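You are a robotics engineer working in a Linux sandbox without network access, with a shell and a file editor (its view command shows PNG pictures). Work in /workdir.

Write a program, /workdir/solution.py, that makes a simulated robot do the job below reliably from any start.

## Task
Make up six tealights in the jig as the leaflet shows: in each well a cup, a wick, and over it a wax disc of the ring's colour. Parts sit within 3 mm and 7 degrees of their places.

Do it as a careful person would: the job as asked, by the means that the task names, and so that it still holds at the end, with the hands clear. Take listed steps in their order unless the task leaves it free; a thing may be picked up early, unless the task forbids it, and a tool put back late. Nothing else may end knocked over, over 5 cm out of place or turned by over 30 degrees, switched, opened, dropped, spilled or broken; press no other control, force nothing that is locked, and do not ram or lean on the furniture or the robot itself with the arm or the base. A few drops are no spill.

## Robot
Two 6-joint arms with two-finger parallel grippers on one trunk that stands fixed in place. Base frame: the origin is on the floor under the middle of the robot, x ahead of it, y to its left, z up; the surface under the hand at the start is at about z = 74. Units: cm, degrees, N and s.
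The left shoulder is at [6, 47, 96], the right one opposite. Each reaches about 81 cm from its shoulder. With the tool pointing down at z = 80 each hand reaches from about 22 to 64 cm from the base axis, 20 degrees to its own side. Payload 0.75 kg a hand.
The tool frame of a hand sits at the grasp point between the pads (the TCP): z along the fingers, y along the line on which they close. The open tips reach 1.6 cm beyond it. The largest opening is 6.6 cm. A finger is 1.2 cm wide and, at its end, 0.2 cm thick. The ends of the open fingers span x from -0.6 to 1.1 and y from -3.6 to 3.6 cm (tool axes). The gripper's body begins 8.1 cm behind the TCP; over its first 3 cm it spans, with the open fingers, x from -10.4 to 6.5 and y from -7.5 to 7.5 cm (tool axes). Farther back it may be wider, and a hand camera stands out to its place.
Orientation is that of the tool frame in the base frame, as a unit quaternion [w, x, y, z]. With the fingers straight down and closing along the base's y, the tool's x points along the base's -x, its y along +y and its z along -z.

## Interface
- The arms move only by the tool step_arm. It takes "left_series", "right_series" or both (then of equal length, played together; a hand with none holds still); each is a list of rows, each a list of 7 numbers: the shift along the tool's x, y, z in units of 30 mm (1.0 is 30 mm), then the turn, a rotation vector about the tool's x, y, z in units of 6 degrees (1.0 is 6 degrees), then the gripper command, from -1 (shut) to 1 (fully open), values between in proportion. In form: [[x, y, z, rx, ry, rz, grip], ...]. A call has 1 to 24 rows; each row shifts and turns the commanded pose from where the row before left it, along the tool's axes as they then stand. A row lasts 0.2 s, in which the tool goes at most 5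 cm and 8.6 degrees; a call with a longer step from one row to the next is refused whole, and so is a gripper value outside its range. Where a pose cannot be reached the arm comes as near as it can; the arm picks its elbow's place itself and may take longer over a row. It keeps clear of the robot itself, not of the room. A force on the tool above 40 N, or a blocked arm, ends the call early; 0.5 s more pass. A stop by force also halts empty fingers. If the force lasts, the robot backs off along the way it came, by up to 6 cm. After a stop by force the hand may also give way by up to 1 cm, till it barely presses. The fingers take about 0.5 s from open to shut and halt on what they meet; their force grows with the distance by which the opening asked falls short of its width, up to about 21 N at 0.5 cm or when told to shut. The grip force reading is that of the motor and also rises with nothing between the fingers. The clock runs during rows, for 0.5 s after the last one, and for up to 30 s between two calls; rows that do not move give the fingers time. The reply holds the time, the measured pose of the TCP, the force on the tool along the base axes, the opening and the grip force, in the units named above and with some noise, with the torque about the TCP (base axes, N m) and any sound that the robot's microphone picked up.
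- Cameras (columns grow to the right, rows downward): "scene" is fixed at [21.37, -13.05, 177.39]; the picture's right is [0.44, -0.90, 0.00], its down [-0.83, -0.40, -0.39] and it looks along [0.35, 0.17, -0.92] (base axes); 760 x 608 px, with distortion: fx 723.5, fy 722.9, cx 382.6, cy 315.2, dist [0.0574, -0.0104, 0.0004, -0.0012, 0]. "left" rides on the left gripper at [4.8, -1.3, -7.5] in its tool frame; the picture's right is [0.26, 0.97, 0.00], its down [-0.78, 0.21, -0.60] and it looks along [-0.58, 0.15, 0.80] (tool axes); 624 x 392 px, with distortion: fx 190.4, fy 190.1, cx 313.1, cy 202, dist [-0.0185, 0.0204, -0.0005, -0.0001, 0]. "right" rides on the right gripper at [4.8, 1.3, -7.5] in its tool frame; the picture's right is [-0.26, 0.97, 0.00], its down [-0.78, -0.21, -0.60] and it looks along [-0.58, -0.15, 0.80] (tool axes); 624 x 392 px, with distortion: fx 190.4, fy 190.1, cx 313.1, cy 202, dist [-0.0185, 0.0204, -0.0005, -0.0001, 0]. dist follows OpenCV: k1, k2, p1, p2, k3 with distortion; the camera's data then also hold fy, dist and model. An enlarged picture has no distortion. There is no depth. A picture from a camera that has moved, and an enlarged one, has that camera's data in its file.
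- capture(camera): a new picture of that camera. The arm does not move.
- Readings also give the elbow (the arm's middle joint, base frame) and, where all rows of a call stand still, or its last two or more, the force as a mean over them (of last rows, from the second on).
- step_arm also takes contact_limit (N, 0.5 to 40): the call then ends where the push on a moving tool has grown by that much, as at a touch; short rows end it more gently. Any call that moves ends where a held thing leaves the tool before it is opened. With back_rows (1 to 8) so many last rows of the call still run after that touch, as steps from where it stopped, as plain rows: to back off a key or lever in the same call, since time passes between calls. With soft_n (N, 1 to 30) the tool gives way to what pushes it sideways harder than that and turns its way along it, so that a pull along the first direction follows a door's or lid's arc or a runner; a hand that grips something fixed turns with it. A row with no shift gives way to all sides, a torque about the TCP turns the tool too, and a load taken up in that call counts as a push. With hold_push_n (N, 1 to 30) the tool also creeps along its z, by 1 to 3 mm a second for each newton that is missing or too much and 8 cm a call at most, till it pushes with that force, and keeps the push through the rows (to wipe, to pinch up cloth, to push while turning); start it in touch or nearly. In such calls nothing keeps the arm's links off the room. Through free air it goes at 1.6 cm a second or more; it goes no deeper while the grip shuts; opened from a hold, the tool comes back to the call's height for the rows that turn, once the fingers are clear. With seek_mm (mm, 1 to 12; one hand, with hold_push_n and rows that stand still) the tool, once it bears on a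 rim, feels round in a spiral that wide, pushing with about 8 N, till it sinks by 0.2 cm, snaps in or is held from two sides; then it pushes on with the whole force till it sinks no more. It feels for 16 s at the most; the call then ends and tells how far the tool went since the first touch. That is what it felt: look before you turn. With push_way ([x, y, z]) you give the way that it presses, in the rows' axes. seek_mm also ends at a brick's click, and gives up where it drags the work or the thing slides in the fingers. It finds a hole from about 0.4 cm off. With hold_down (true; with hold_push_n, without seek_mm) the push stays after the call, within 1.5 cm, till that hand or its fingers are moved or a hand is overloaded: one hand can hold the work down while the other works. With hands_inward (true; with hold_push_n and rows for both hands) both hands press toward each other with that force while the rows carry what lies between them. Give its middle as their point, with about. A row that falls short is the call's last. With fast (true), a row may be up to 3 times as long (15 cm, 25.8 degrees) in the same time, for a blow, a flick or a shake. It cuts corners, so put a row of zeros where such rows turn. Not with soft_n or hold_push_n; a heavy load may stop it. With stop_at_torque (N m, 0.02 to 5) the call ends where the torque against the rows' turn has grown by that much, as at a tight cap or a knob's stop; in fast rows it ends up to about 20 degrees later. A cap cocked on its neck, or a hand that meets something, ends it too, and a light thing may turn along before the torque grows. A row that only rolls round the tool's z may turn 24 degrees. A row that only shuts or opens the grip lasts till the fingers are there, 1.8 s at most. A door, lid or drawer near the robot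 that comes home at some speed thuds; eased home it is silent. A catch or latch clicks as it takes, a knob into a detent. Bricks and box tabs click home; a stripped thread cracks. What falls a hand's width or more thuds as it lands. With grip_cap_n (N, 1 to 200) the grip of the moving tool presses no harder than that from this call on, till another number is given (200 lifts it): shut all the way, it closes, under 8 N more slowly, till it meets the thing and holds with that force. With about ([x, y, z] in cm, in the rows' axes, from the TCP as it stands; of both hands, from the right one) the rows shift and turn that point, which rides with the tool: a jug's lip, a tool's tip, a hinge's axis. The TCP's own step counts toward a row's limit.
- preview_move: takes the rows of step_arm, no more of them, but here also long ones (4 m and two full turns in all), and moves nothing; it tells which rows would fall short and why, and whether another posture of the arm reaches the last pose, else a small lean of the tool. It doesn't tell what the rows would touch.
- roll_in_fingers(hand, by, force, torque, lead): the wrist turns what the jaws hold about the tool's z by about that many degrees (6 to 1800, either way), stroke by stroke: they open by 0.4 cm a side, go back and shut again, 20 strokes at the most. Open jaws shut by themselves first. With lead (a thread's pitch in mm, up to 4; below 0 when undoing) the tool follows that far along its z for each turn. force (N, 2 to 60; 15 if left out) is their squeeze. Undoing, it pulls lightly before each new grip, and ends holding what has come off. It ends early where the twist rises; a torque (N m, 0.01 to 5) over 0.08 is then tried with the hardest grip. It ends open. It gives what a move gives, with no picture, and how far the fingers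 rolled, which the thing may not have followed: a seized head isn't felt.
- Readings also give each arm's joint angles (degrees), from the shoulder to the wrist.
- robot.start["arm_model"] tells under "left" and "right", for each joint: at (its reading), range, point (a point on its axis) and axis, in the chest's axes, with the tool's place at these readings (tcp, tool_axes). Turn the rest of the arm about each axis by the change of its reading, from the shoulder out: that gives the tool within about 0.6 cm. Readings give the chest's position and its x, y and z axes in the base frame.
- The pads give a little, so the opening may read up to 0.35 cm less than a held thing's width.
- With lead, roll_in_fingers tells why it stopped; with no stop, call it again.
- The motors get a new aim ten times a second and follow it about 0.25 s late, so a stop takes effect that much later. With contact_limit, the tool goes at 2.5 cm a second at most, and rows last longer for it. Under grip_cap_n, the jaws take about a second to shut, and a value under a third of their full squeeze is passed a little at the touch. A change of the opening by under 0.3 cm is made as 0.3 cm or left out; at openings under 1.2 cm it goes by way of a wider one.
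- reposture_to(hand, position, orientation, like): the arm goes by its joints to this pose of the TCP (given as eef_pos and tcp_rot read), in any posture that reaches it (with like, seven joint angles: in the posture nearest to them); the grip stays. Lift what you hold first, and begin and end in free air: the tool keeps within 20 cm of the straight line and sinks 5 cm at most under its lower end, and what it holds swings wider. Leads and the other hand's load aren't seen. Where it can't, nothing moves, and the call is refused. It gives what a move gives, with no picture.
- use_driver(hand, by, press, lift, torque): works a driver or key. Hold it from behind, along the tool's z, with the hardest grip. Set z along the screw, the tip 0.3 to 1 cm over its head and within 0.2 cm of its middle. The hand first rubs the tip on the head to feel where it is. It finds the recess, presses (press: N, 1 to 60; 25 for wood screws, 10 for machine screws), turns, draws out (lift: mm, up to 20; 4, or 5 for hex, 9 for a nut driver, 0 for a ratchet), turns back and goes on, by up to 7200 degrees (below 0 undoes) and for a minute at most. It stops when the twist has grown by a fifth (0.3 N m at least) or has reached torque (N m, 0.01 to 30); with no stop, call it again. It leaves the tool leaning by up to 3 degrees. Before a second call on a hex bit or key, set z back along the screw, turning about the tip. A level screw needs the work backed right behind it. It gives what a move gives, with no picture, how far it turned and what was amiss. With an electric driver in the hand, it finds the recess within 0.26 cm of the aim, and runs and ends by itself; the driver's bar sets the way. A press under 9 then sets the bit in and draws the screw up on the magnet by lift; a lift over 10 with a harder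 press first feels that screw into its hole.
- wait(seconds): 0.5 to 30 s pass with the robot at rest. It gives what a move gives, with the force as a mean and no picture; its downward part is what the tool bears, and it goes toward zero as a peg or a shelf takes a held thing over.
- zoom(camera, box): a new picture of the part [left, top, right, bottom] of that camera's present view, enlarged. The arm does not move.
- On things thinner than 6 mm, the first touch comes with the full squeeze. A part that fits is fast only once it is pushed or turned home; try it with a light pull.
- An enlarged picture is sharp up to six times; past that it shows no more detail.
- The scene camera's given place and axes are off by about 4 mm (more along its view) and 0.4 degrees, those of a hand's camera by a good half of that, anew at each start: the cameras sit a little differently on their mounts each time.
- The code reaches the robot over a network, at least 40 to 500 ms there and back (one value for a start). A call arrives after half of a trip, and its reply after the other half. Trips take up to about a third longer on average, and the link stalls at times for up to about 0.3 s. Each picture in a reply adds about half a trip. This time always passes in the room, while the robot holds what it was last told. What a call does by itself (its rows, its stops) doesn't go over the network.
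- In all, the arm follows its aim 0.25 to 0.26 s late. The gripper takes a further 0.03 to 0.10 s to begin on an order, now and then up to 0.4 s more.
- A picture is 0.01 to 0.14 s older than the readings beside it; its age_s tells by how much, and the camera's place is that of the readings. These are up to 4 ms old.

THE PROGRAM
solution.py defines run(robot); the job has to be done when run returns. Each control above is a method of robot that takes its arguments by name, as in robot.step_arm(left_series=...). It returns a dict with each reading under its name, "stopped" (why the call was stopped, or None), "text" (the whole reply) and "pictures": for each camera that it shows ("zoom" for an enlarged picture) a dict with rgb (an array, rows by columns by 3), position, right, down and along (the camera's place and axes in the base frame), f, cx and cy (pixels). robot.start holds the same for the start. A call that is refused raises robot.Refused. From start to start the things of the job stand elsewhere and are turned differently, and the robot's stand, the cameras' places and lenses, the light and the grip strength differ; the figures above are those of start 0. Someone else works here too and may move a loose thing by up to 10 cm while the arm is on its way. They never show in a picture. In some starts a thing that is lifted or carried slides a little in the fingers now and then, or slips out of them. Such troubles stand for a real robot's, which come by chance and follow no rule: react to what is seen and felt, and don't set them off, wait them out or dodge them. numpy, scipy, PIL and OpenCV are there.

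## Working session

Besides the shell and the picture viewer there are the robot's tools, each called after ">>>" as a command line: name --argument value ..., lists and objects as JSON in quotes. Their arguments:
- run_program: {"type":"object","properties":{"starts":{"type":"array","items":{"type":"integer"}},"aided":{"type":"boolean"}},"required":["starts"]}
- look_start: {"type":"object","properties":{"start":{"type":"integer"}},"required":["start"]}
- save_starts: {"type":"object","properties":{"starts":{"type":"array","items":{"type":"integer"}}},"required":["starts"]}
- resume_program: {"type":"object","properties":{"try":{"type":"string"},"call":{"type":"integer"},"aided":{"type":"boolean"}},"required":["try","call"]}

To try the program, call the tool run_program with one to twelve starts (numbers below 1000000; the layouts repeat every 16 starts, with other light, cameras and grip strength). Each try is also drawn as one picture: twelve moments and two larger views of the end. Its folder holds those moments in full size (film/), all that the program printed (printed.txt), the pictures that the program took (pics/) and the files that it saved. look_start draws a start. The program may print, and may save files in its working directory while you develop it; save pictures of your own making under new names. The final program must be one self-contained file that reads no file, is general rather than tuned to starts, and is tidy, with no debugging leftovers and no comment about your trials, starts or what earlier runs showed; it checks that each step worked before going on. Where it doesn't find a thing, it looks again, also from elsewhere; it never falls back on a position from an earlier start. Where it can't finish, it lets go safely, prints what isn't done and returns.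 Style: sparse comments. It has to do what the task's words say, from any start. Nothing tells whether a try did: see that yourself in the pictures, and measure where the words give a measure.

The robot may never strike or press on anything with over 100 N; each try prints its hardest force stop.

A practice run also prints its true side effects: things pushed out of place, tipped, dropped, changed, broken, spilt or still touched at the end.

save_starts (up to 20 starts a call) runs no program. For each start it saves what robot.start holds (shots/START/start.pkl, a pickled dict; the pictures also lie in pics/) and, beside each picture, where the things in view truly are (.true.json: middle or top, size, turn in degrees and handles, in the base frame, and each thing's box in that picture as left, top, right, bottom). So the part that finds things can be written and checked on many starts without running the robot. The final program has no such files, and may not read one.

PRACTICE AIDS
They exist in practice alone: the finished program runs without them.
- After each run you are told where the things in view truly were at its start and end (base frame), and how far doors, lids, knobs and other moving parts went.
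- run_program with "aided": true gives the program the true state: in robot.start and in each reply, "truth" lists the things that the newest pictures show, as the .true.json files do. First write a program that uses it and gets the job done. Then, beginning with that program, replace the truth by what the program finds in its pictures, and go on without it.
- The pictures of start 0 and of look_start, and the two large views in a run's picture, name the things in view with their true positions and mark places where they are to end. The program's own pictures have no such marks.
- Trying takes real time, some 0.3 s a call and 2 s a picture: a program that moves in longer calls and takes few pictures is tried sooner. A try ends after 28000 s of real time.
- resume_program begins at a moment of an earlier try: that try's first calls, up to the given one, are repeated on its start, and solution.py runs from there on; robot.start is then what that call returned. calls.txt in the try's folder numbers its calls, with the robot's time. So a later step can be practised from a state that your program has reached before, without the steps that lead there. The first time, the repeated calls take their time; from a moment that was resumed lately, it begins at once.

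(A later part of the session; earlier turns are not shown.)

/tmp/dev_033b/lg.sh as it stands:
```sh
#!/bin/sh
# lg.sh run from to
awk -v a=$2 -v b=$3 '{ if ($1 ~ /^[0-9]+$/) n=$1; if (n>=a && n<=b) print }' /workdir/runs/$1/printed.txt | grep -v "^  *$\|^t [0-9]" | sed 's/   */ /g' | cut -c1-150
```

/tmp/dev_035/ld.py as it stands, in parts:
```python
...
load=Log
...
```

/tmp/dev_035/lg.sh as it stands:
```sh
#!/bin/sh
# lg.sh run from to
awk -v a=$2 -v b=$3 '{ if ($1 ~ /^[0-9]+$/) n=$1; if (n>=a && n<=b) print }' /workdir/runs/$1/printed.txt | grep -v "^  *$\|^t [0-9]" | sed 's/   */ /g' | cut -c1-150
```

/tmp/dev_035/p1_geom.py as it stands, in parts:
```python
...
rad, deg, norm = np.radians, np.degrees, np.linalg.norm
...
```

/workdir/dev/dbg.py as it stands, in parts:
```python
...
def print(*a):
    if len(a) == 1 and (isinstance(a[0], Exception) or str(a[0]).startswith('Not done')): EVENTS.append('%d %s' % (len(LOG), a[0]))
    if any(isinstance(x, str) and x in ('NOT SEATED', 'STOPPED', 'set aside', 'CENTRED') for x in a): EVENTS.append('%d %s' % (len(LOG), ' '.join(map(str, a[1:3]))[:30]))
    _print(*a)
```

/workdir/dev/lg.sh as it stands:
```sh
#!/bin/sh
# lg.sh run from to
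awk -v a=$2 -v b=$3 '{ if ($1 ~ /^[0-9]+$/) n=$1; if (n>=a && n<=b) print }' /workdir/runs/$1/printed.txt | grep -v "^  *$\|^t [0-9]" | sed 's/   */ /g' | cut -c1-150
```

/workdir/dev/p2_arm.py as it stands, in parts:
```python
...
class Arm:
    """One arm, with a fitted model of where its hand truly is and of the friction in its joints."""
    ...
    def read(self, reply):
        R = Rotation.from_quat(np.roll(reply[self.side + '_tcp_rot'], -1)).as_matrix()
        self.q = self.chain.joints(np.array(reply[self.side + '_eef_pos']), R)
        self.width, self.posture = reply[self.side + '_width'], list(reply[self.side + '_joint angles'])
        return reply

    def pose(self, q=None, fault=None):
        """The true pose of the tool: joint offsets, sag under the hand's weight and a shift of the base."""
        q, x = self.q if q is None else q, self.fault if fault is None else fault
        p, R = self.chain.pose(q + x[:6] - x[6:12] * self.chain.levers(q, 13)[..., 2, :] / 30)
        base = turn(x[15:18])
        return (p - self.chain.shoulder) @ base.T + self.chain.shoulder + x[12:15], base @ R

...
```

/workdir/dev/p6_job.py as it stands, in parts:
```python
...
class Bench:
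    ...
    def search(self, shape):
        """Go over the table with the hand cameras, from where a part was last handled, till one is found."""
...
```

```bash
cd /workdir && cat > /tmp/t39.py <<'E'
import glob,re,collections,numpy as np,sys
D=collections.defaultdict(list)
for f in sorted(glob.glob('/workdir/runs/%s_*/printed.txt'%sys.argv[1])):
    for l in open(f):
        m=re.search(r'^ *(\d+) +\d+ +settle \[(.*?)\] (\(.*?\)) (\[.*\])',l)
        if m: v=np.array(m.group(2).split(),float); D[m.group(3)].append((np.hypot(*v[:2]),v[2],f.split('/')[3][4:]+'/'+m.group(1)))
for k,v in D.items():
    a=np.array([x[:2] for x in v]); print(k,len(v),'side',np.percentile(a[:,0],[50,90,100]).round(1),'z',np.percentile(a[:,1],[0,10,50,90,100]).round(1),[(round(x[0],1),x[1],x[2]) for x in sorted(v,key=lambda x:-np.hypot(x[0],x[1]))[:4]])
E
python3 /tmp/t39.py '03[3-6]' | sed 's/np.float64//g'; for r in 19 20 25 27; do grep -h "disc" runs/036_start$r/printed.txt | grep "SEATED\|CENTRED" | sed 's/  */ /g' | cut -c1-110; done; sh dev/lg.sh 036_start20 285 300;  sh dev/lg.sh 036_start25 316 326
```

```text
(0.1, 0.06, 6) 260 side [0.6 1.1 3.1] z [-4.8 -0.6  0.   0.6  5.1] [((3.1), (5.1), 'start20/212'), ((2.4), (-4.8), 'start20/246'), ((1.1), (4.0), 'start19/259'), ((1.8), (3.2), 'start19/319')]
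(0.06, 0.15, 10) 86 side [0.4 0.6 3.6] z [-1.3 -0.8  0.1  1.   4.2] [((3.6), (4.2), 'start19/126'), ((3.3), (2.5), 'start19/94'), ((0.9), (1.5), 'start19/233'), ((0.2), (1.4), 'start19/168')]
(0.12, 0.1, 3) 84 side [0.5 0.9 1.2] z [-0.9 -0.7  0.2  0.9  3.3] [((1.0), (3.3), 'start6/69'), ((0.9), (1.6), 'start11/103'), ((0.8), (1.2), 'start25/108'), ((0.5), (1.3), 'start25/123')]
(0.3, 0.5, 3) 102 side [0.9 1.8 2.6] z [-3.1 -1.4 -0.2  1.1  3. ] [((2.6), (-3.1), 'start0/252'), ((2.4), (3.0), 'start25/255'), ((1.7), (2.6), 'start25/326'), ((1.1), (-2.9), 'start3/266')]
(0.05, 0.08, 12) 72 side [0.3 0.5 2. ] z [-0.8 -0.5  0.   0.5  0.8] [((2.0), (-0.8), 'start9/313'), ((0.9), (-0.4), 'start0/159'), ((0.3), (0.8), 'start27/202'), ((0.2), (0.8), 'start27/142')]
(0.05, 0.12, 16) 30 side [0.3 0.5 5. ] z [-0.9 -0.6  0.1  0.7 13.1] [((5.0), (13.1), 'start25/353'), ((1.0), (0.3), 'start0/335'), ((0.5), (0.8), 'start20/269'), ((0.2), (-0.9), 'start25/296')]
(0.05, 0.12, 12) 30 side [0.4 0.5 0.7] z [-1.2 -0.3  0.   0.6  1.4] [((0.5), (1.4), 'start25/337'), ((0.3), (-1.2), 'start25/353'), ((0.4), (0.8), 'start19/439'), ((0.4), (0.7), 'start25/312')]
(0.12, 0.08, 3) 30 side [0.6 1.  1.4] z [-1.2 -0.6  0.   0.7  1.8] [((1.4), (1.8), 'start19/467'), ((0.8), (-1.2), 'start25/353'), ((1.0), (-0.7), 'start27/493'), ((1.2), (-0.2), 'start27/525')]
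(0.3, 0.08, 4) 70 side [1.  1.9 2.5] z [-0.8 -0.7 -0.   0.6  1.1] [((2.5), (-0.4), 'start19/78'), ((2.4), (0.6), 'start25/321'), ((2.1), (0.7), 'start19/63'), ((1.9), (1.1), 'start19/262')]
 377 1597 SEATED 0 <cdisc [27.53 -4.18 75.73] t0@142 s0.63> off [-0.02 -0. -0.02]
 393 1646 SEATED 4 <rdisc [40.6 -2.54 75.76] t0@-52 s0.52> off [-0. -0.04 0.02]
 409 1695 SEATED 2 <gdisc [34.15 -3.26 75.71] t0@-179 s0.47> off [ 0.05 0.07 -0.06]
 425 1748 SEATED 3 <rdisc [33.19 3.32 75.74] t0@-14 s0.48> off [-0.03 0.04 -0.01]
 441 1811 SEATED 5 <cdisc [39.71 3.98 75.78] t0@-156 s0.65> off [-0.09 -0.04 -0.01]
 469 1931 SEATED 1 <gdisc [26.64 2.41 75.76] t0@-108 s0.45> off [-0.06 -0.06 0.02]
 271 1399 SEATED 0 <cdisc [28.09 -4.76 75.68] t0@-121 s0.63> off [ 0.01 -0.02 -0.08]
 287 1471 SEATED 2 <rdisc [34.6 -3.77 75.69] t0@-41 s0.51> off [ 0.02 -0.03 -0.08]
 312 1592 SEATED 5 <cdisc [40.14 3.73 75.83] t0@-78 s0.59> off [-0.03 -0.02 0.08]
 328 1670 SEATED 4 <gdisc [41.16 -2.79 75.76] t0@163 s0.56> off [0.02 0.04 0.02]
 344 1748 SEATED 3 <gdisc [33.65 2.78 75.77] t0@170 s0.51> off [-0.1 0.02 0.04]
 360 1824 SEATED 1 <rdisc [27.25 1.76 75.75] t0@-39 s0.50> off [ 0.12 -0.05 0.01]
 266 1191 SEATED 3 <rdisc [31.05 -1.03 75.65] t0@-79 s0.57> off [ 0. 0.01 -0.07]
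 282 1250 SEATED 0 <cdisc [36.75 -8.46 75.64] t0@30 s0.65> off [ 0.02 0.04 -0.09]
 298 1300 SEATED 5 <cdisc [32.14 5.4 75.76] t0@-71 s0.60> off [ 0.06 -0.07 0.03]
 314 1356 SEATED 1 <gdisc [30.16 -7.52 75.76] t0@126 s0.48> off [-0.01 0.08 0.07]
 339 1469 SEATED 2 <gdisc [37.57 -1.94 75.68] t0@-139 s0.59> off [-0.1 -0.02 -0.07]
 355 1557 SEATED 4 <rdisc [38.51 4.47 75.73] t0@-136 s0.52> off [-0.09 -0.04 -0.02]
 479 2208 SEATED 2 <rdisc [30.25 0.74 75.76] t0@-140 s0.54> off [0.04 0.01 0. ]
 495 2268 SEATED 5 <cdisc [37.37 -5.23 75.77] t0@-168 s0.63> off [-0.05 0.02 -0.02]
 511 2317 SEATED 4 <gdisc [30.82 -5.88 75.74] t0@-166 s0.50> off [-0.04 -0.05 -0.02]
 527 2391 SEATED 3 <gdisc [36.92 1.39 75.75] t0@-32 s0.44> off [ 0.09 0.01 -0.02]
 543 2465 SEATED 0 <cdisc [29.58 7.3 75.75] t0@-163 s0.62> off [-0.09 -0.05 -0. ]
 568 2593 SEATED 1 <rdisc [36.11 8.02 75.69] t0@162 s0.55> off [-0.07 0.03 -0.08]
 285 1447 settle [ 0.2 -0.3 -0.3] (0.05, 0.12, 16) [-3.3, -3.4, -1.6]
 285 1449 settle [-0.3 -1.2 0.8] (0.3, 0.5, 3) [1.4, 3.2, 3.3]
 285 1459 settle [0.1 0.5 0.2] (0.05, 0.12, 12) [-4.6, -6.2, -1.1]
 285 1462 settle [ 0.1 -0.1 0.7] (0.12, 0.08, 3) [-0.9, -1.3, -1.1]
 287 1471 SEATED 2 <rdisc [34.6 -3.77 75.69] t0@-41 s0.51> off [ 0.02 -0.03 -0.08]
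 290 1478 ident <cdisc [ 54.37 -23.13 74.91] t0@-109 s0.92> hover 0.01
 291 1478 grasp right tilt 8 beta 7 [0.2 0. 2.18] q [ 25. 32. -63. 3. 52. -1.] room [0.38]
 291 1490 settle [ 0.5 -0.6 0.4] (0.1, 0.06, 6) [7.9, 3.0, -0.7]
 293 1499 held [0.11 0.02 2.18] beta 5 d [-0.09 0.02 -0.03] 1.9 deg s0.81 w 3.35
 294 1511 settle [-0.3 0.9 -0.7] (0.3, 0.08, 4) [-2.2, -3.1, -0.6]
 296 1520 ident <cdisc [ 32.14 -16.72 74.07] t0@71 s0.85> hover 0.07
 297 1520 set aside
 299 1528 ident <cdisc [ 32.17 -16.72 74.02] t0@-162 s0.89> hover 0.02
 300 1528 grasp right tilt 8 beta 7 [0.2 0. 2.18] q [ 47. 51. -104. 2. 31. 5.] room [0.38]
 300 1538 settle [ 0.1 -0.4 -0.6] (0.1, 0.06, 6) [-2.0, -2.5, -1.1]
 317 1363 ident <gdisc [ 56.46 -24.25 74.9 ] t0@-174 s0.92> hover -0.00
 318 1363 grasp right tilt 0 beta 0 [-0. 0. 2.1] q [ 24. 24. -47. 2. 66. -6.] room [0.38]
 318 1376 settle [-2.3 -0.9 -2.3] (0.1, 0.06, 6) [-7.6, -1.8, -1.8]
 320 1383 held [-0.23 -0.01 1.88] beta 1 d [ 0.03 -0.01 0.01] 1.3 deg s0.81 w 3.35
 321 1394 settle [0.7 2.3 0.6] (0.3, 0.08, 4) [-1.5, 0.1, 0.0]
 323 1402 ident <gdisc [ 31.84 -20.14 74.01] t0@111 s0.85> hover 0.01
 324 1402 set aside
 326 1408 ident <gdisc [ 31.85 -20.17 74.02] t0@74 s0.85> hover 0.02
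```

```bash
cd /workdir && cat > /tmp/t40.py <<'E'
exec(open('dev/ld.py').read())
class Rb:
    def __init__(s,n): s.start=pickle.load(open(f'/workdir/shots/{n%16}/start.pkl','rb'))
def sends(run,n,idx,lo=0,hi=99):
    S=load(run).L[-1][1]['s']; A={s:Arm(Rb(n),s) for s in('left','right')}; print(run,idx)
    for s in [s for s in S if s[0]==idx][lo:hi]:
        arm=A[s[1]]
        print(s[1][0],'%2d'%s[2],arm.chain.pose(s[5])[0],'q-aim',deg(s[5]-s[3]).round(2),'cmd-q',deg(s[4]-s[5]).round(2))
    print('lag',deg(s[6]).round(2).tolist())
if __name__=='__main__':
    sends('036_start25',25,353,0,22); sends('036_start20',20,246,0,12); sends('036_start25',25,318,0,12)
E
python3 /tmp/t40.py; sh dev/lg.sh 033_start0 333 345
```

```text
036_start25 353
r  7 [38.9   5.05 81.97] q-aim [ 0.15  0.06 -0.13 -0.03 -0.15 -0.12] cmd-q [ 0.03  0.32  0.36  0.09 -0.02  0.12]
r  2 [38.89  5.09 82.05] q-aim [ 0.11 -0.08  0.32  0.16  0.27  0.04] cmd-q [-0.26  1.84  0.26 -0.1  -0.26 -0.04]
r  2 [39.1   5.01 82.07] q-aim [-0.02 -0.04  0.18 -0.04 -0.03 -0.03] cmd-q [-0.22  1.8   0.08  0.1   0.04  0.03]
r  2 [38.9   5.08 82.23] q-aim [0.13 0.05 0.4  0.08 0.48 0.16] cmd-q [ 0.05  1.71 -0.29 -0.01 -0.47 -0.16]
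r  2 [39.02  5.06 82.06] q-aim [ 0.05 -0.04  0.21  0.01  0.04  0.05] cmd-q [-0.29  0.4   0.36  0.06 -0.17 -0.05]
r  2 [39.03  4.81 82.04] q-aim [-0.08 -0.06  0.33 -0.02  0.78  0.05] cmd-q [-0.19  1.83 -0.5   0.09 -0.77 -0.05]
r  2 [38.95  4.98 81.93] q-aim [ 0.06  0.15 -0.38  0.02 -0.26  0.07] cmd-q [ 0.04  0.23  0.96  0.04  0.11 -0.07]
r  2 [39.13  5.   82.05] q-aim [-0.12 -0.08  0.27  0.17  0.08 -0.07] cmd-q [-0.1   1.84  0.63 -0.11 -0.06  0.07]
r  2 [39.1   4.91 81.95] q-aim [-0.07  0.07 -0.16 -0.03 -0.09 -0.17] cmd-q [ 0.13  1.69 -0.25  0.09  0.1   0.17]
r  2 [39.13  5.05 82.26] q-aim [-0.04 -0.08  0.69  0.01  0.5   0.21] cmd-q [ 0.18  1.84  0.04  0.05 -0.49 -0.22]
r  2 [38.95  4.91 81.49] q-aim [ 0.04 -0.95  1.01 -0.    0.92 -0.12] cmd-q [ 0.13  1.2  -1.32  0.07 -0.9   0.12]
r  2 [39.1   5.06 82.31] q-aim [-0.    0.1   0.44 -0.03  0.42  0.12] cmd-q [-0.15  1.67 -0.13  0.1  -0.26 -0.12]
r  2 [39.14  5.19 82.34] q-aim [0.02 0.03 0.58 0.04 0.15 0.02] cmd-q [-0.    0.8   0.    0.03 -0.13 -0.02]
r  2 [39.04  4.75 81.62] q-aim [-0.09 -0.3  -0.03 -0.08  0.41 -0.16] cmd-q [-0.06  1.11 -0.39  0.15 -0.39  0.16]
r  2 [39.04  4.9  81.92] q-aim [-0.03  0.17 -0.35 -0.07  0.02 -0.03] cmd-q [0.17 1.6  0.56 0.14 0.   0.03]
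r  2 [39.1   5.08 82.3 ] q-aim [-0.02  0.07  0.5   0.03  0.45 -0.01] cmd-q [ 0.18  1.7  -0.08  0.03 -0.44  0.01]
r  2 [39.13  5.1  82.37] q-aim [-0.02  0.21  0.32  0.01  0.23 -0.11] cmd-q [ 0.03  0.78  0.26  0.06 -0.21  0.11]
r  1 [39.33  5.39 83.29] q-aim [-0.02  0.01  1.68  0.02  1.01 -0.03] cmd-q [ 0.04  1.77 -1.1   0.04 -0.99  0.03]
r  5 [39.09  5.08 81.24] q-aim [ 0.   -0.44  1.11 -0.01  0.83 -0.19] cmd-q [ 0.17  3.61 -0.85  0.08 -0.96 -0.  ]
r  6 [38.99  5.01 80.02] q-aim [-0.01  0.18 -0.27  0.13 -0.4  -0.12] cmd-q [ 0.19  0.18  0.41 -0.06  0.16  0.31]
r  2 [39.02  4.94 80.23] q-aim [-0.02  0.14  0.3  -0.05  0.46 -0.02] cmd-q [-0.12  1.63 -0.09  0.11 -0.45  0.02]
r  2 [39.09  5.09 80.2 ] q-aim [ 0.01  0.09  0.24 -0.07 -0.16  0.01] cmd-q [ 0.16  0.27  0.32  0.13  0.02 -0.01]
lag [[-0.14, 0.36, 0.21, 0.06, -0.14, -0.19], [0.18, 3.18, 0.9, 0.07, 0.16, 0.19]]
036_start20 246
l  5 [62.48 17.08 81.43] q-aim [ 0.14  0.26 -0.08 -0.4   0.23  0.44] cmd-q [-0.25  2.72  0.19  0.48 -0.29 -0.55]
l  6 [62.53 17.15 79.21] q-aim [ 0.13  0.01  0.   -0.14  0.13  0.25] cmd-q [ 0.    0.51  0.13  0.32 -0.24 -0.47]
l  6 [62.53 17.15 77.84] q-aim [ 0.07  0.    0.08  0.06  0.26 -0.14] cmd-q [ 0.06  0.51  0.05  0.12 -0.41 -0.08]
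l  2 [62.47 16.91 77.38] q-aim [-0.09 -0.04 -0.02 -0.18 -0.13  0.05] cmd-q [-0.06  0.55  0.47  0.25 -0.08 -0.08]
l  2 [62.38 17.03 77.12] q-aim [-0.12 -0.13 -0.3   0.2  -0.25 -0.12] cmd-q [ 0.25  1.84  1.08 -0.13  0.33  0.09]
l  2 [62.45 17.19 77.15] q-aim [ 0.12  0.1  -0.77 -0.16 -0.74 -0.07] cmd-q [0.13 1.61 1.77 0.23 1.01 0.04]
l  2 [62.48 17.14 77.42] q-aim [0.   0.02 0.01 0.21 0.3  0.05] cmd-q [-0.09  1.68  1.45 -0.14  0.45 -0.08]
l  2 [62.57 17.05 77.51] q-aim [ 0.02  0.17 -0.24  0.02 -0.34 -0.03] cmd-q [-0.11  0.36  1.7   0.05  0.27  0.  ]
l  2 [62.31 17.14 76.94] q-aim [-0.02  0.02 -0.98 -0.06 -0.81 -0.03] cmd-q [ 0.02  0.37  1.44  0.13  0.75 -0.  ]
l  2 [62.3  17.16 76.9 ] q-aim [ 0.01  0.   -0.09 -0.   -0.09  0.01] cmd-q [ 0.    0.37  1.53  0.14  0.83 -0.02]
l  9 [62.57 16.94 81.17] q-aim [ 0.01 -0.56  1.09 -0.16  0.87  0.2 ] cmd-q [-0.15  3.47 -0.31  0.12 -0.79 -0.04]
l  4 [61.81 19.1  81.49] q-aim [ 0.02  0.25 -0.   -0.02  0.21  0.1 ] cmd-q [ 0.11  2.69  0.13 -0.02 -0.42  0.01]
lag [[-0.14, 0.48, 0.13, -0.05, -0.21, -0.22], [0.13, 2.95, 0.66, 0.18, -0.04, 0.11]]
036_start25 318
r  5 [ 57.17 -23.86  81.4 ] q-aim [ 0.07 -0.15  0.44  0.01  0.3   0.07] cmd-q [ 0.06  0.55  0.36  0.01  0.01 -0.36]
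r  6 [ 57.16 -23.8   79.09] q-aim [ 0.09  0.13  0.09  0.12 -0.03 -0.03] cmd-q [ 0.02  0.31  0.09 -0.05 -0.21 -0.27]
r  6 [ 57.04 -23.86  77.67] q-aim [ 0.11  0.42 -0.54  0.03 -0.34 -0.39] cmd-q [-0.   -0.01  0.69  0.05  0.11  0.25]
r  2 [ 57.27 -23.88  77.35] q-aim [ 0.03  0.23 -0.02 -0.08 -0.27 -0.07] cmd-q [-0.22  0.07  0.49  0.13  0.12 -0.06]
r  2 [ 57.   -24.    76.86] q-aim [ 0.01 -0.15 -0.25 -0.03 -0.15  0.15] cmd-q [-0.05  0.31  0.51  0.08  0.19 -0.28]
r  2 [ 57.23 -23.9   77.34] q-aim [-0.   -0.11  0.67 -0.02  0.63 -0.07] cmd-q [-0.04  1.8   0.02  0.06 -0.39 -0.06]
r  2 [ 57.22 -23.89  77.32] q-aim [ 0.01  0.16  0.08  0.   -0.03  0.01] cmd-q [-0.06  0.1   0.33  0.05  0.08 -0.15]
r  2 [ 56.95 -24.01  76.79] q-aim [-0.04 -0.24 -0.21  0.12 -0.02 -0.1 ] cmd-q [-0.    0.36  0.54 -0.07  0.07 -0.04]
r  2 [ 56.9  -24.03  76.89] q-aim [ 0.03  0.03 -0.53 -0.09 -0.11  0.08] cmd-q [-0.07  1.66  0.81  0.14 -0.02 -0.21]
r  2 [ 56.93 -23.99  76.93] q-aim [-0.02 -0.05  0.18  0.12  0.11 -0.06] cmd-q [-0.06  1.71  0.63  0.02 -0.14 -0.15]
r 10 [ 57.14 -24.12  81.23] q-aim [-0.17 -0.05 -0.08  0.04 -0.01 -0.08] cmd-q [-0.02  3.14  0.77 -0.02  0.25  0.11]
r  4 [ 56.53 -26.18  81.43] q-aim [-0.06  0.14 -0.02  0.1   0.07 -0.18] cmd-q [-0.13  2.89  0.28 -0.08 -0.21 -0.12]
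lag [[-0.19, 0.27, 0.26, 0.02, -0.15, -0.3], [0.11, 3.03, 0.71, 0.08, 0.24, 0.04]]
 334 1144 jig d [0.03 0.01 0. ] 0.06 deg q0.69
 334 1144 SEATED 1 <wick [31.2 8.86 75.73] t0@88 s0.55> off [-0.09 -0.01 0.08]
 335 1162 settle [ 0.7 -0.7 0.3] (0.05, 0.12, 16) [3.7, 9.2, -0.7]
 335 1164 settle [-0. -0.4 -1.8] (0.3, 0.5, 3) [3.4, 3.5, 3.7]
 335 1167 settle [ 0.4 -0.1 -0.1] (0.05, 0.12, 12) [-3.0, -5.1, 2.2]
 335 1169 settle [-0.8 -0.2 -0.3] (0.12, 0.08, 3) [1.5, 1.9, 3.2]
 337 1176 SEATED 1 <gdisc [31.17 8.82 75.81] t0@-92 s0.51> off [-0.12 -0.06 0.06]
 339 1182 ident <rdisc [ 67.85 -26.47 74.71] t26@3 s0.73> hover -0.04
 340 1182 grasp right tilt 20 beta 45 [ 0.93 -0. 2.13] q [ 15. 14. -28. 8. 56. 6.] room [0.43]
 342 1186 ident <rdisc [ 68.03 -26.45 74.55] t26@5 s0.84> hover -0.19
 343 1186 grasp right tilt 20 beta 45 [ 0.93 -0. 2.13] q [ 15. 14. -28. 9. 56. 5.] room [0.44]
 343 1198 settle [1.5 0.4 2.4] (0.1, 0.06, 6) [-9.4, -2.0, 2.9]
 345 1205 held [1.01 0. 2.26] beta 43 d [-0.13 0. -0.06] 1.5 deg s0.81 w 3.33
```

```bash
cd /workdir && cat > /tmp/t41.py <<'E'
exec(open('dev/ld.py').read())
class Rb:
    def __init__(s,n): s.start=pickle.load(open(f'/workdir/shots/{n%16}/start.pkl','rb'))
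for n in (19,20,25,27):
    S=load('036_start%d'%n).L[-1][1]['s']; A={s:Arm(Rb(n),s) for s in('left','right')}
    for side in A:
        T=[s for s in S if s[1]==side]; arm=A[side]
        r=np.array([deg(s[4]-s[5])[4] for s in T]); r0=np.array([deg(s[4]-s[5])[0] for s in T])
        print(n,side[0],' '.join('%d:%.2f'%(T[i][0],r[i:i+25].std()) for i in range(0,len(T),25)))
    print(open('runs/036_start%d/calls.txt'%n).read()[-600:][:300] if n==19 else '')
E
python3 /tmp/t41.py; grep -n "reposture" runs/036_start25/calls.txt | cut -c1-80 | tail -8
```

```text
19 l 0:0.22 59:0.20 71:0.24 78:0.24 94:0.16 103:0.18 113:0.25 126:0.31 135:0.28 152:0.29 165:0.29 178:0.35 190:0.24 226:0.30 237:0.26 276:0.23 290:0.25 297:0.33 322:0.21 338:0.19 352:0.25
19 r 0:0.34 30:0.31 252:0.25 268:0.30 310:0.22 375:0.26 385:0.20 398:0.25 414:0.28 429:0.40 439:0.23 451:0.31 467:0.35 471:0.37
om
1256 1970.0 s step_arm
1257 1972.2 s step_arm
1258 1977.3 s step_arm
1259 1979.1 s step_arm
1260 1981.5 s step_arm
1261 1983.9 s step_arm
1262 1984.0 s zoom
1263 1986.7 s step_arm
1264 1988.8 s step_arm
1265 1994.0 s step_arm
1266 1995.6 s step_arm
1267 1998.0 s step_arm
1268 2000.4 s step_arm
12
20 l 0:0.25 79:0.29 92:0.34 105:0.25 118:0.43 131:0.25 144:0.48 170:0.25 177:0.38 203:0.41 253:0.31
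20 r 0:0.38 50:0.33 167:0.32 206:0.40 219:0.29 233:0.25 256:0.25 269:0.29 285:0.32 294:0.37 310:0.50 316:0.34 329:0.31 342:0.31 352:0.37 362:0.42

25 l 0:0.25 66:0.30 82:0.24 95:0.30 108:0.34 124:0.27 130:0.20 146:0.28 178:0.30 204:0.35
25 r 0:0.37 46:0.28 165:0.39 195:0.30 220:0.25 235:0.32 248:0.34 264:0.31 270:0.24 280:0.33 296:0.31 312:0.32 321:0.28 337:0.30 343:0.37 353:0.42 357:0.30

27 l 0:0.36 34:0.28 80:0.27 94:0.18 110:0.23 122:0.25 136:0.27 146:0.25 159:0.26 177:0.30 225:0.28 242:0.24 254:0.17 266:0.27 281:0.33 290:0.18 299:0.23 311:0.42 323:0.24 335:0.27 347:0.24 362:0.19 372:0.21 386:0.24 401:0.28 417:0.31 571:0.49
27 r 0:0.26 189:0.32 202:0.30 216:0.30 437:0.33 454:0.27 467:0.24 477:0.31 493:0.27 500:0.29 520:0.28 525:0.43 541:0.35 547:0.34 556:0.36 566:0.39

121:121 281.2 s reposture_to
376:376 679.8 s reposture_to
419:419 761.6 s reposture_to
455:455 818.3 s reposture_to
488:488 871.6 s reposture_to
530:530 935.2 s reposture_to
565:565 1003.3 s reposture_to
970:970 1615.1 s reposture_to
```

```bash
cd /workdir && ls && wc -l dev/p*.py && cat dev/p7_do.py
```

```text
__pycache__
build.sh
dev
pics
runs
shots
solution.py
start0
  127 dev/p1_geom.py
  223 dev/p2_arm.py
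  217 dev/p3_see.py
  242 dev/p4_parts.py
  314 dev/p5_plan.py
  252 dev/p6_job.py
  341 dev/p7_do.py
   25 dev/plot.py
 1741 total


class Job(Bench):
    """The handling."""
    WORK = np.array([33.0, 0.0, Jig.TOP])  # where both arms reach all wells from above

    def __init__(self, robot):
        super().__init__(robot)
        self.troubles = Lost, Stopped, robot.Refused
        self.home, self.held, self.width, self.tried = None, None, 0, []

    def shove(self, arm, goal, tolerance, twist):
        """Slide the jig with a fingertip till it is at the goal (place, yaw) within the tolerances."""
        def remaining(offset, turned):
            return np.maximum(abs(offset) - tolerance / 2, 0) / 3.5 + np.maximum(deg(abs(turned)) - twist / 2, 0) / 12

        self.use(arm)
        goal = complex(*goal[0][:2]), goal[1]
        for _ in range(18):
            if abs(complex(*self.jig.p[:2]) - goal[0]) < tolerance and deg(abs(wrap(self.jig.yaw - goal[1]))) < twist:
                return
            gaps = self.table.gaps(self.table.heights(self.loose, with_jig=False))
            point, way, length, hooked = next_stroke(self.table, gaps, arm.chain.shoulder, goal, remaining,
                                                     self.lacking(CUP))
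            self.stroke(arm, point, way, length, hooked)
            self.jig.p = self.jig.p + 0.7 * length * way
            self.follow_jig(arm)
        raise Lost('the jig does not slide into place')

    def stroke(self, arm, point, way, length, hooked):
        """One push or pull. A pull makes the soft arm rise, so it bears down as the load comes on."""
        R = leans(arm, point)
        tips = np.vstack([TIP, TIP * [1, -1, 1]]) @ np.swapaxes(R, 1, 2)
        offset = -tips.mean(1) * [1, 1, 0] - (tips[..., 2].min(1) + (0.55 if hooked else 0.9))[:, None] * UP
        lead = ((tips + offset[:, None]) @ way).max(1)[:, None] * way
        start, end = point + offset - (2 * way if hooked else lead + 0.6 * way), point + offset - lead + length * way
        self.table.beware(self.table.heights(self.loose + self.placed, with_jig=False))
        cost = sum(strain(arm, p, R) + 40 * np.maximum(-self.table.room(p, R, [0]), 0) for p in (start, end + 1.5 * way))
        k = np.argmin(cost + (np.maximum((0 if hooked else 0.3) - R[..., 2] @ way, 0) / 0.2) ** 2)
        start, end, R, arm.opening = start[k], end[k], R[k], 0.0
        arm.travel(start + 4 * UP, R, 82)
        arm.move(start, R, 1.2, learn=False)
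        against = max(way @ unit((arm.chain.shoulder - point) * [1, 1, 0]), 0)
        press = (2.5 * against + 0.3 * hooked) * UP
        try:
            aim = end + (0.8 + 2 * against) * way - press
            arm.move([start + way, start + (1 + 2 * against) * way - press, aim], R, 0.6, learn=False)
            short = (end - arm.pose()[0]) @ way
            if short > 0.4:
                arm.move(aim + min(short, 1.5) * way, R, 0.6, learn=False)
        except Stopped:
            pass
        back = arm.pose()[0] - 0.5 * way
        arm.move([back, back + 4.5 * UP], R, learn=False)

    def follow_jig(self, arm):
        arm.opening = OPEN
        arm.travel(*self.lookout(arm, self.jig.p, 10), 82)
        sight = self.sight_jig(arm, 5, 35)
        if sight:
            self.jig.place(*sight[:2])
        else:
            self.find_jig()
            self.use(arm)

    def over(self, p):
        return np.r_[p[:2], max(p[2] + 2.5, self.HOVER)]

    def choose_grasp(self, arm, part, well, like):
        """The best tool pose on the part, by preference one that can also seat it, and the width there."""
        shape, seat = part.shape, self.seat(part.shape, well)
        self.beware(well)
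        onward = grasps(arm, self.table, replace(seat, p=seat.p + (shape.drop - 0.05) * UP), 0)[2].min(0)
        self.beware(shift=np.clip(self.table.hover(part), -0.3, 0.3) - 0.1 * (part.tilt > 60))
        p, R, cost = grasps(arm, self.table, part, 0.7)
        cost += HOLDS[shape][2] + np.minimum(onward, 7) + unlike(R, like)
        best = np.unravel_index(cost.argmin(), cost.shape)
        if np.isinf(cost[best]):
            self.loose.append(replace(part, score=0.3))
            raise Lost(f'no room to grip the {shape.name}')
        return p[best], R[best], HOLDS[shape][3][best[1]]

    def pick(self, arm, part, well):
        """Take the part up, unless a close look shows that it sits in a well already."""
        self.use(arm)
        self.beware()
        (above, looking), like = self.lookout(arm, part.middle, 6), None
        for _ in range(4):
            part = self.examine(arm, part, above, looking)
            if part is None:
                return
            p, R, self.width = self.choose_grasp(arm, part, well, like)
            if unlike(R, looking) < 0.6:
                break
            above, looking, like = self.over(p), R, R
        self.reach_down(arm, p, R, self.width)
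        self.held = centred(replace(part, in_cup=False).relative(*arm.pose()))
        arm.fingers(0, SQUEEZE)
        arm.move([p + unit(UP - R[2, 1] * R[:, 1]), self.over(p)], R, 1.2)
        self.inspect(arm, self.over(p), R)

    def reach_down(self, arm, p, R, width):
        arm.opening, way = width + SPARE, unit(UP - R[2, 1] * R[:, 1])
        arm.travel(self.over(p), R, self.HOVER)
        arm.move(p + 1.8 * way, R, 1.2)
        arm.move(p + 0.4 * way, R, 0.8)
        arm.settle(p, 0.1, 0.06, 6, keep_pressing=True)

    def inspect(self, arm, p, R):
        """Go to the pose, and see where the part is in the fingers against two backgrounds."""
        views = []
        for point in (arm.within_reach(p + 1.6 * (R[:, 0] + arm.outward * R[:, 1]) * [1, 1, 0], R), p):
            self.go(arm, point, R)
            view = arm.look(cube(self.held.carried(*arm.pose()).middle, 2.2))
            views.append(view.relative(*view.tool))
        held = locate(self.held, views)
        if held.score < 0.27 or abs(arm.width - self.width) > 0.6:
            raise Lost(f'the {held.shape.name} is not in the fingers as it was')
        self.held = held

    def choose_delivery(self, arm, goal, drop, like=None, tilt=0):
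        """Tool poses that bring the held part to the goal, or as near over it as the hand has room, with costs."""
        held = self.held
        p, R = deliveries(held, goal, arm.pose()[1] if like is None else like, tilt)
        if tilt:
            p = p + (goal.p[2] - held.carried(p[0], R[0]).surface()[:, 2].min()) * UP
        lift = np.maximum(-self.table.room(p, R, (self.width, self.width + SPARE)), 0)
        return p + lift[:, None] * UP, R, np.where(lift < drop, strain(arm, p, R) + 4 * lift + unlike(R, like), np.inf)

    def release(self, arm, R):
        """Let go, and look where the part has come to rest."""
        part, p, self.held = self.held.carried(*arm.pose()), arm.pose()[0], None
        self.latest = part.p
        arm.fingers(self.width + SPARE)
        arm.move([p + UP, self.over(p)], R, 1.2)
        part = self.table.rest(part, part.middle + UP)
        try:
            part = self.examine(arm, part, self.over(p), R)
        finally:
            if part:
                self.loose.append(part)

    def examine(self, arm, part, p, R):
        """Look at a part from both sides; gives it as it lies, or nothing if it is now counted as placed."""
        well = self.well_under(part)
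        for attempt in range(3):
            views = self.look_twice(arm, part, p, R)
            if self.claim(part, views):
                return None
            part = self.identify(part, views)
            if attempt == 2 or part.shape is not DISC or well is None or WICK not in self.stacks[well]:
                return part
            offset = part.middle - self.seat(DISC, well).middle
            if norm(offset[:2]) > 0.6 or offset[2] > 1.7 or part.tilt > 35:
                return part
            self.centre_disc(arm, well, unit((offset - part.axis) * [1, 1, 0]))

    def centre_disc(self, arm, well, way):
        """Close the fingers along that way on a disc that hangs on the rim of its cup, so that it drops in."""
        seat = self.seat(DISC, well)
        self.beware(well)
        p, R, cost = grasps(arm, self.table, replace(seat, p=seat.p + UP), 0)
        cost += HOLDS[DISC][2] - 5 * abs(R[..., 1] @ way)
        best = np.unravel_index(cost.argmin(), cost.shape)
        if np.isfinite(cost[best]):
            width = HOLDS[DISC][3][best[1]]
            self.reach_down(arm, p[best], R[best], width)
            arm.fingers(0, SQUEEZE)
            arm.fingers(width + SPARE)
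            arm.move(self.over(p[best]), R[best], 1.2)

    def set_aside(self, arm):
        """Stand the part on a free spot within easy reach, or else lay it there so that the next grip can."""
        held, gaps, points = self.held, self.table.gaps(self.table.heights(self.loose)), self.table.points
        reach = norm(points[..., :2] - arm.chain.shoulder[:2], axis=-1)
        merit = np.minimum(gaps, 9) - 0.5 * abs(reach - 42) - 0.3 * abs(norm(points - self.jig.p, axis=-1) - 25)
        for place in self.tried:
            merit -= 5 * (norm((points - place)[..., :2], axis=-1) < 5)
        spot = Part(held.shape, np.r_[points.reshape(-1, 3)[merit.argmax(), :2], TABLE + 0.1], np.eye(3))
        self.tried.append(spot.p)
        self.beware()
        for tilt in (0, 8, 16, 24, 32, 45, 60, 75, 90, 100):
            p, R, cost = self.choose_delivery(arm, spot, 0.15, tilt=tilt)
            if tilt > 40 and held.shape is WICK:
                for k in np.flatnonzero(np.isfinite(cost))[::2]:
                    lying = Part(WICK, spot.p + 0.65 * UP, upright(unit(R[k] @ held.axis * [1, 1, 0]) * 0.98 - 0.19 * UP))
                    cost[k] += min((grasps(arm, self.table, lying, 0.1)[2] + HOLDS[WICK][2]).min(), 50) - 100
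            if np.isfinite(cost.min()):
                break
        else:
            raise Lost(f'no way to set the {held.shape.name} down')
        p, R = p[cost.argmin()], R[cost.argmin()]
        arm.travel(self.over(p), R)
        arm.move(p + 0.4 * UP, R, 1.2)
        arm.settle(p, 0.3, 0.08, 4)
        self.tried = []
        self.release(arm, R)

    def check_jig(self, arm, well):
        """Look at the jig past the held part."""
        part = self.held.carried(*arm.pose())
        view = arm.look(cube(self.jig.wells[well], np.array([6, 6, 0])))
        p, R, quality = self.fit_jig(view, self.jig.p, self.jig.R, [part], stiffness=(1, 1, 1, 1e7, 1e7, 3e4))
        if quality < 0.25:
            raise Lost('the jig has been moved')
        self.jig.place(p, R)

    def wick_tip(self, well, views):
        views = [view.without(self.held.carried(*view.tool).surface(), 0.1) for view in views]
        wick = self.stacks[well].pop(WICK).carried(self.jig.p, self.jig.R)
        if not self.claim(wick, views):
            self.loose.append(wick)
            raise Lost('the wick no longer stands in its place')
        wick = self.stacks[well][WICK].carried(self.jig.p, self.jig.R)
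        return wick.p + WICK.height * wick.axis

    def insert(self, arm, well):
        """Seat the held part in the well or, where this grip does not allow it, set it down for another."""
        shape, R = self.held.shape, None
        for stage in range(2):
            self.beware(well)
            seat = self.seat(shape, well)
            p, R, cost = self.choose_delivery(arm, seat, shape.drop + 0.1 * stage, R)
            if np.isinf(cost.min()):
                return self.set_aside(arm)
            p, R = p[cost.argmin()], R[cost.argmin()]
            if stage:
                break
            above = p + (self.HOVER + 0.2 - self.held.carried(p, R).p[2] - 1.4 * (shape is not DISC)) * UP
            views = []
            for side in (4, -4) * (shape is DISC):
                self.go(arm, arm.within_reach(above + (side * R[:, 1] - R[:, 0]) * [1, 1, 0], R), R)
                views.append(arm.look(cube(seat.p + 1.5 * UP, 2)))
            self.inspect(arm, above, R)
            self.check_jig(arm, well)
        end = self.held.carried(p, R).p
        if shape is CUP:
            stations = [(seat.p + (Jig.DEPTH + 0.25) * UP, 0.06, 0.15, 10), (end + 0.03 * UP, 0.12, 0.1, 3)]
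        elif shape is WICK:
            stations = [(seat.p + 1.8 * UP, 0.3, 0.5, 3), (np.r_[end[:2], max(end[2], seat.p[2] + 0.2)], 0.05, 0.08, 12)]
        else:
            tip = self.wick_tip(well, views)
            stations = [(tip + 0.25 * UP, 0.05, 0.12, 16), (tip - 0.6 * UP, 0.3, 0.5, 3),
                        (seat.p + (CUP.height - shape.seat + 0.2) * UP, 0.05, 0.12, 12), (end, 0.12, 0.08, 3)]
        for point, *precision in stations:
            arm.move(point - R @ self.held.p, R, 0.8)
            arm.settle(point, *precision, point=self.held.p)
            R = arm.pose()[1]
        self.release(arm, R)

    def transfer(self, shape):
        """Take the nearest part of this kind one step nearer to its well."""
        def effort(task):
            part, well = task
            shoulder = self.nearest_arm(part.p).chain.shoulder
            blocked = any(self.well_under(other) == well for other in self.loose if other is not part)
            return norm(part.p - shoulder) + 0.1 * norm(self.jig.wells[well] - shoulder) + 200 * blocked \
                + 30 * self.doubts(part) + 100 * max(0.6 - part.score, 0)

        if not self.wanted(shape):
            self.search(shape)
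        part, well = min(self.wanted(shape), key=effort)
        arm, self.latest = self.nearest_arm(part.p), part.p
        self.loose.remove(part)
        self.pick(arm, part, well)
        if self.held:
            self.insert(arm, well)

    def get_clear(self):
        """After a mishap, lift the hand and set down what it may still hold."""
        arm = self.busy
        if arm:
            p, R = arm.pose()
            self.latest = p
            arm.move(self.over(p), R, 1.2, learn=False)
            if self.held and arm.width > self.width - 1:
                self.set_aside(arm)
            self.held = None

    def persist(self, step, done, patience):
        """Repeat a step till the work is done, taking stock anew after each mishap."""
        shaken, best, idle = False, 0, 0
        while not done() and idle < patience:
            try:
                if shaken:
                    self.get_clear()
                    self.survey()
                shaken = False
                step()
            except self.troubles as trouble:
                print(trouble)
                shaken = True
            best, idle = max(best, len(self.placed)), 0 if len(self.placed) > best else idle + 1
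        return done()

    def begin(self):
        for arm in self.arms:
            arm.come_round()
            arm.park()
        self.survey()
        self.home, self.latest = (self.jig.p, self.jig.yaw), self.jig.p

    def advance(self):
        if norm(self.jig.p - self.WORK) > 4:
            arm = self.nearest_arm(self.jig.p)
            if not arm.sightings:
                self.calibrate(arm, 4)
            self.shove(arm, (self.WORK, self.home[1]), 2.6, 20)
        for arm in self.arms:
            if len(arm.sightings) < 7:
                self.find_jig()
                self.calibrate(arm, 10)
        self.transfer(next(shape for shape in SHAPES if self.lacking(shape)))

    def jig_is_home(self):
        return norm(self.jig.p - self.home[0]) < 2.5 and deg(abs(wrap(self.jig.yaw - self.home[1]))) < 14

    def put_jig_back(self):
        self.shove(self.nearest_arm(self.home[0]), self.home, 1.5, 8)
        self.audit()

    def do(self):
        if not self.persist(self.begin, lambda: self.home is not None, 3):
            print('Not done: nothing is made up, as the jig was not found.')
            return
        for _ in range(2):
            finished = self.persist(self.advance, lambda: not self.lacking(DISC) or self.vain_searches > 1, 20)
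            self.persist(self.get_clear, lambda: self.held is None, 3)
            self.persist(self.put_jig_back, self.jig_is_home, 4)
            if not finished or not self.lacking(DISC):
                break
        if not self.jig_is_home():
            print('Not done: the jig is not back in its place.')
        self.persist(lambda: self.use(None), lambda: self.busy is None, 3)
        for shape in SHAPES:
            if self.lacking(shape):
                print(f'Not done: {len(self.lacking(shape))} of the wells lack their {shape.name}.')


def run(robot):
    Job(robot).do()
```

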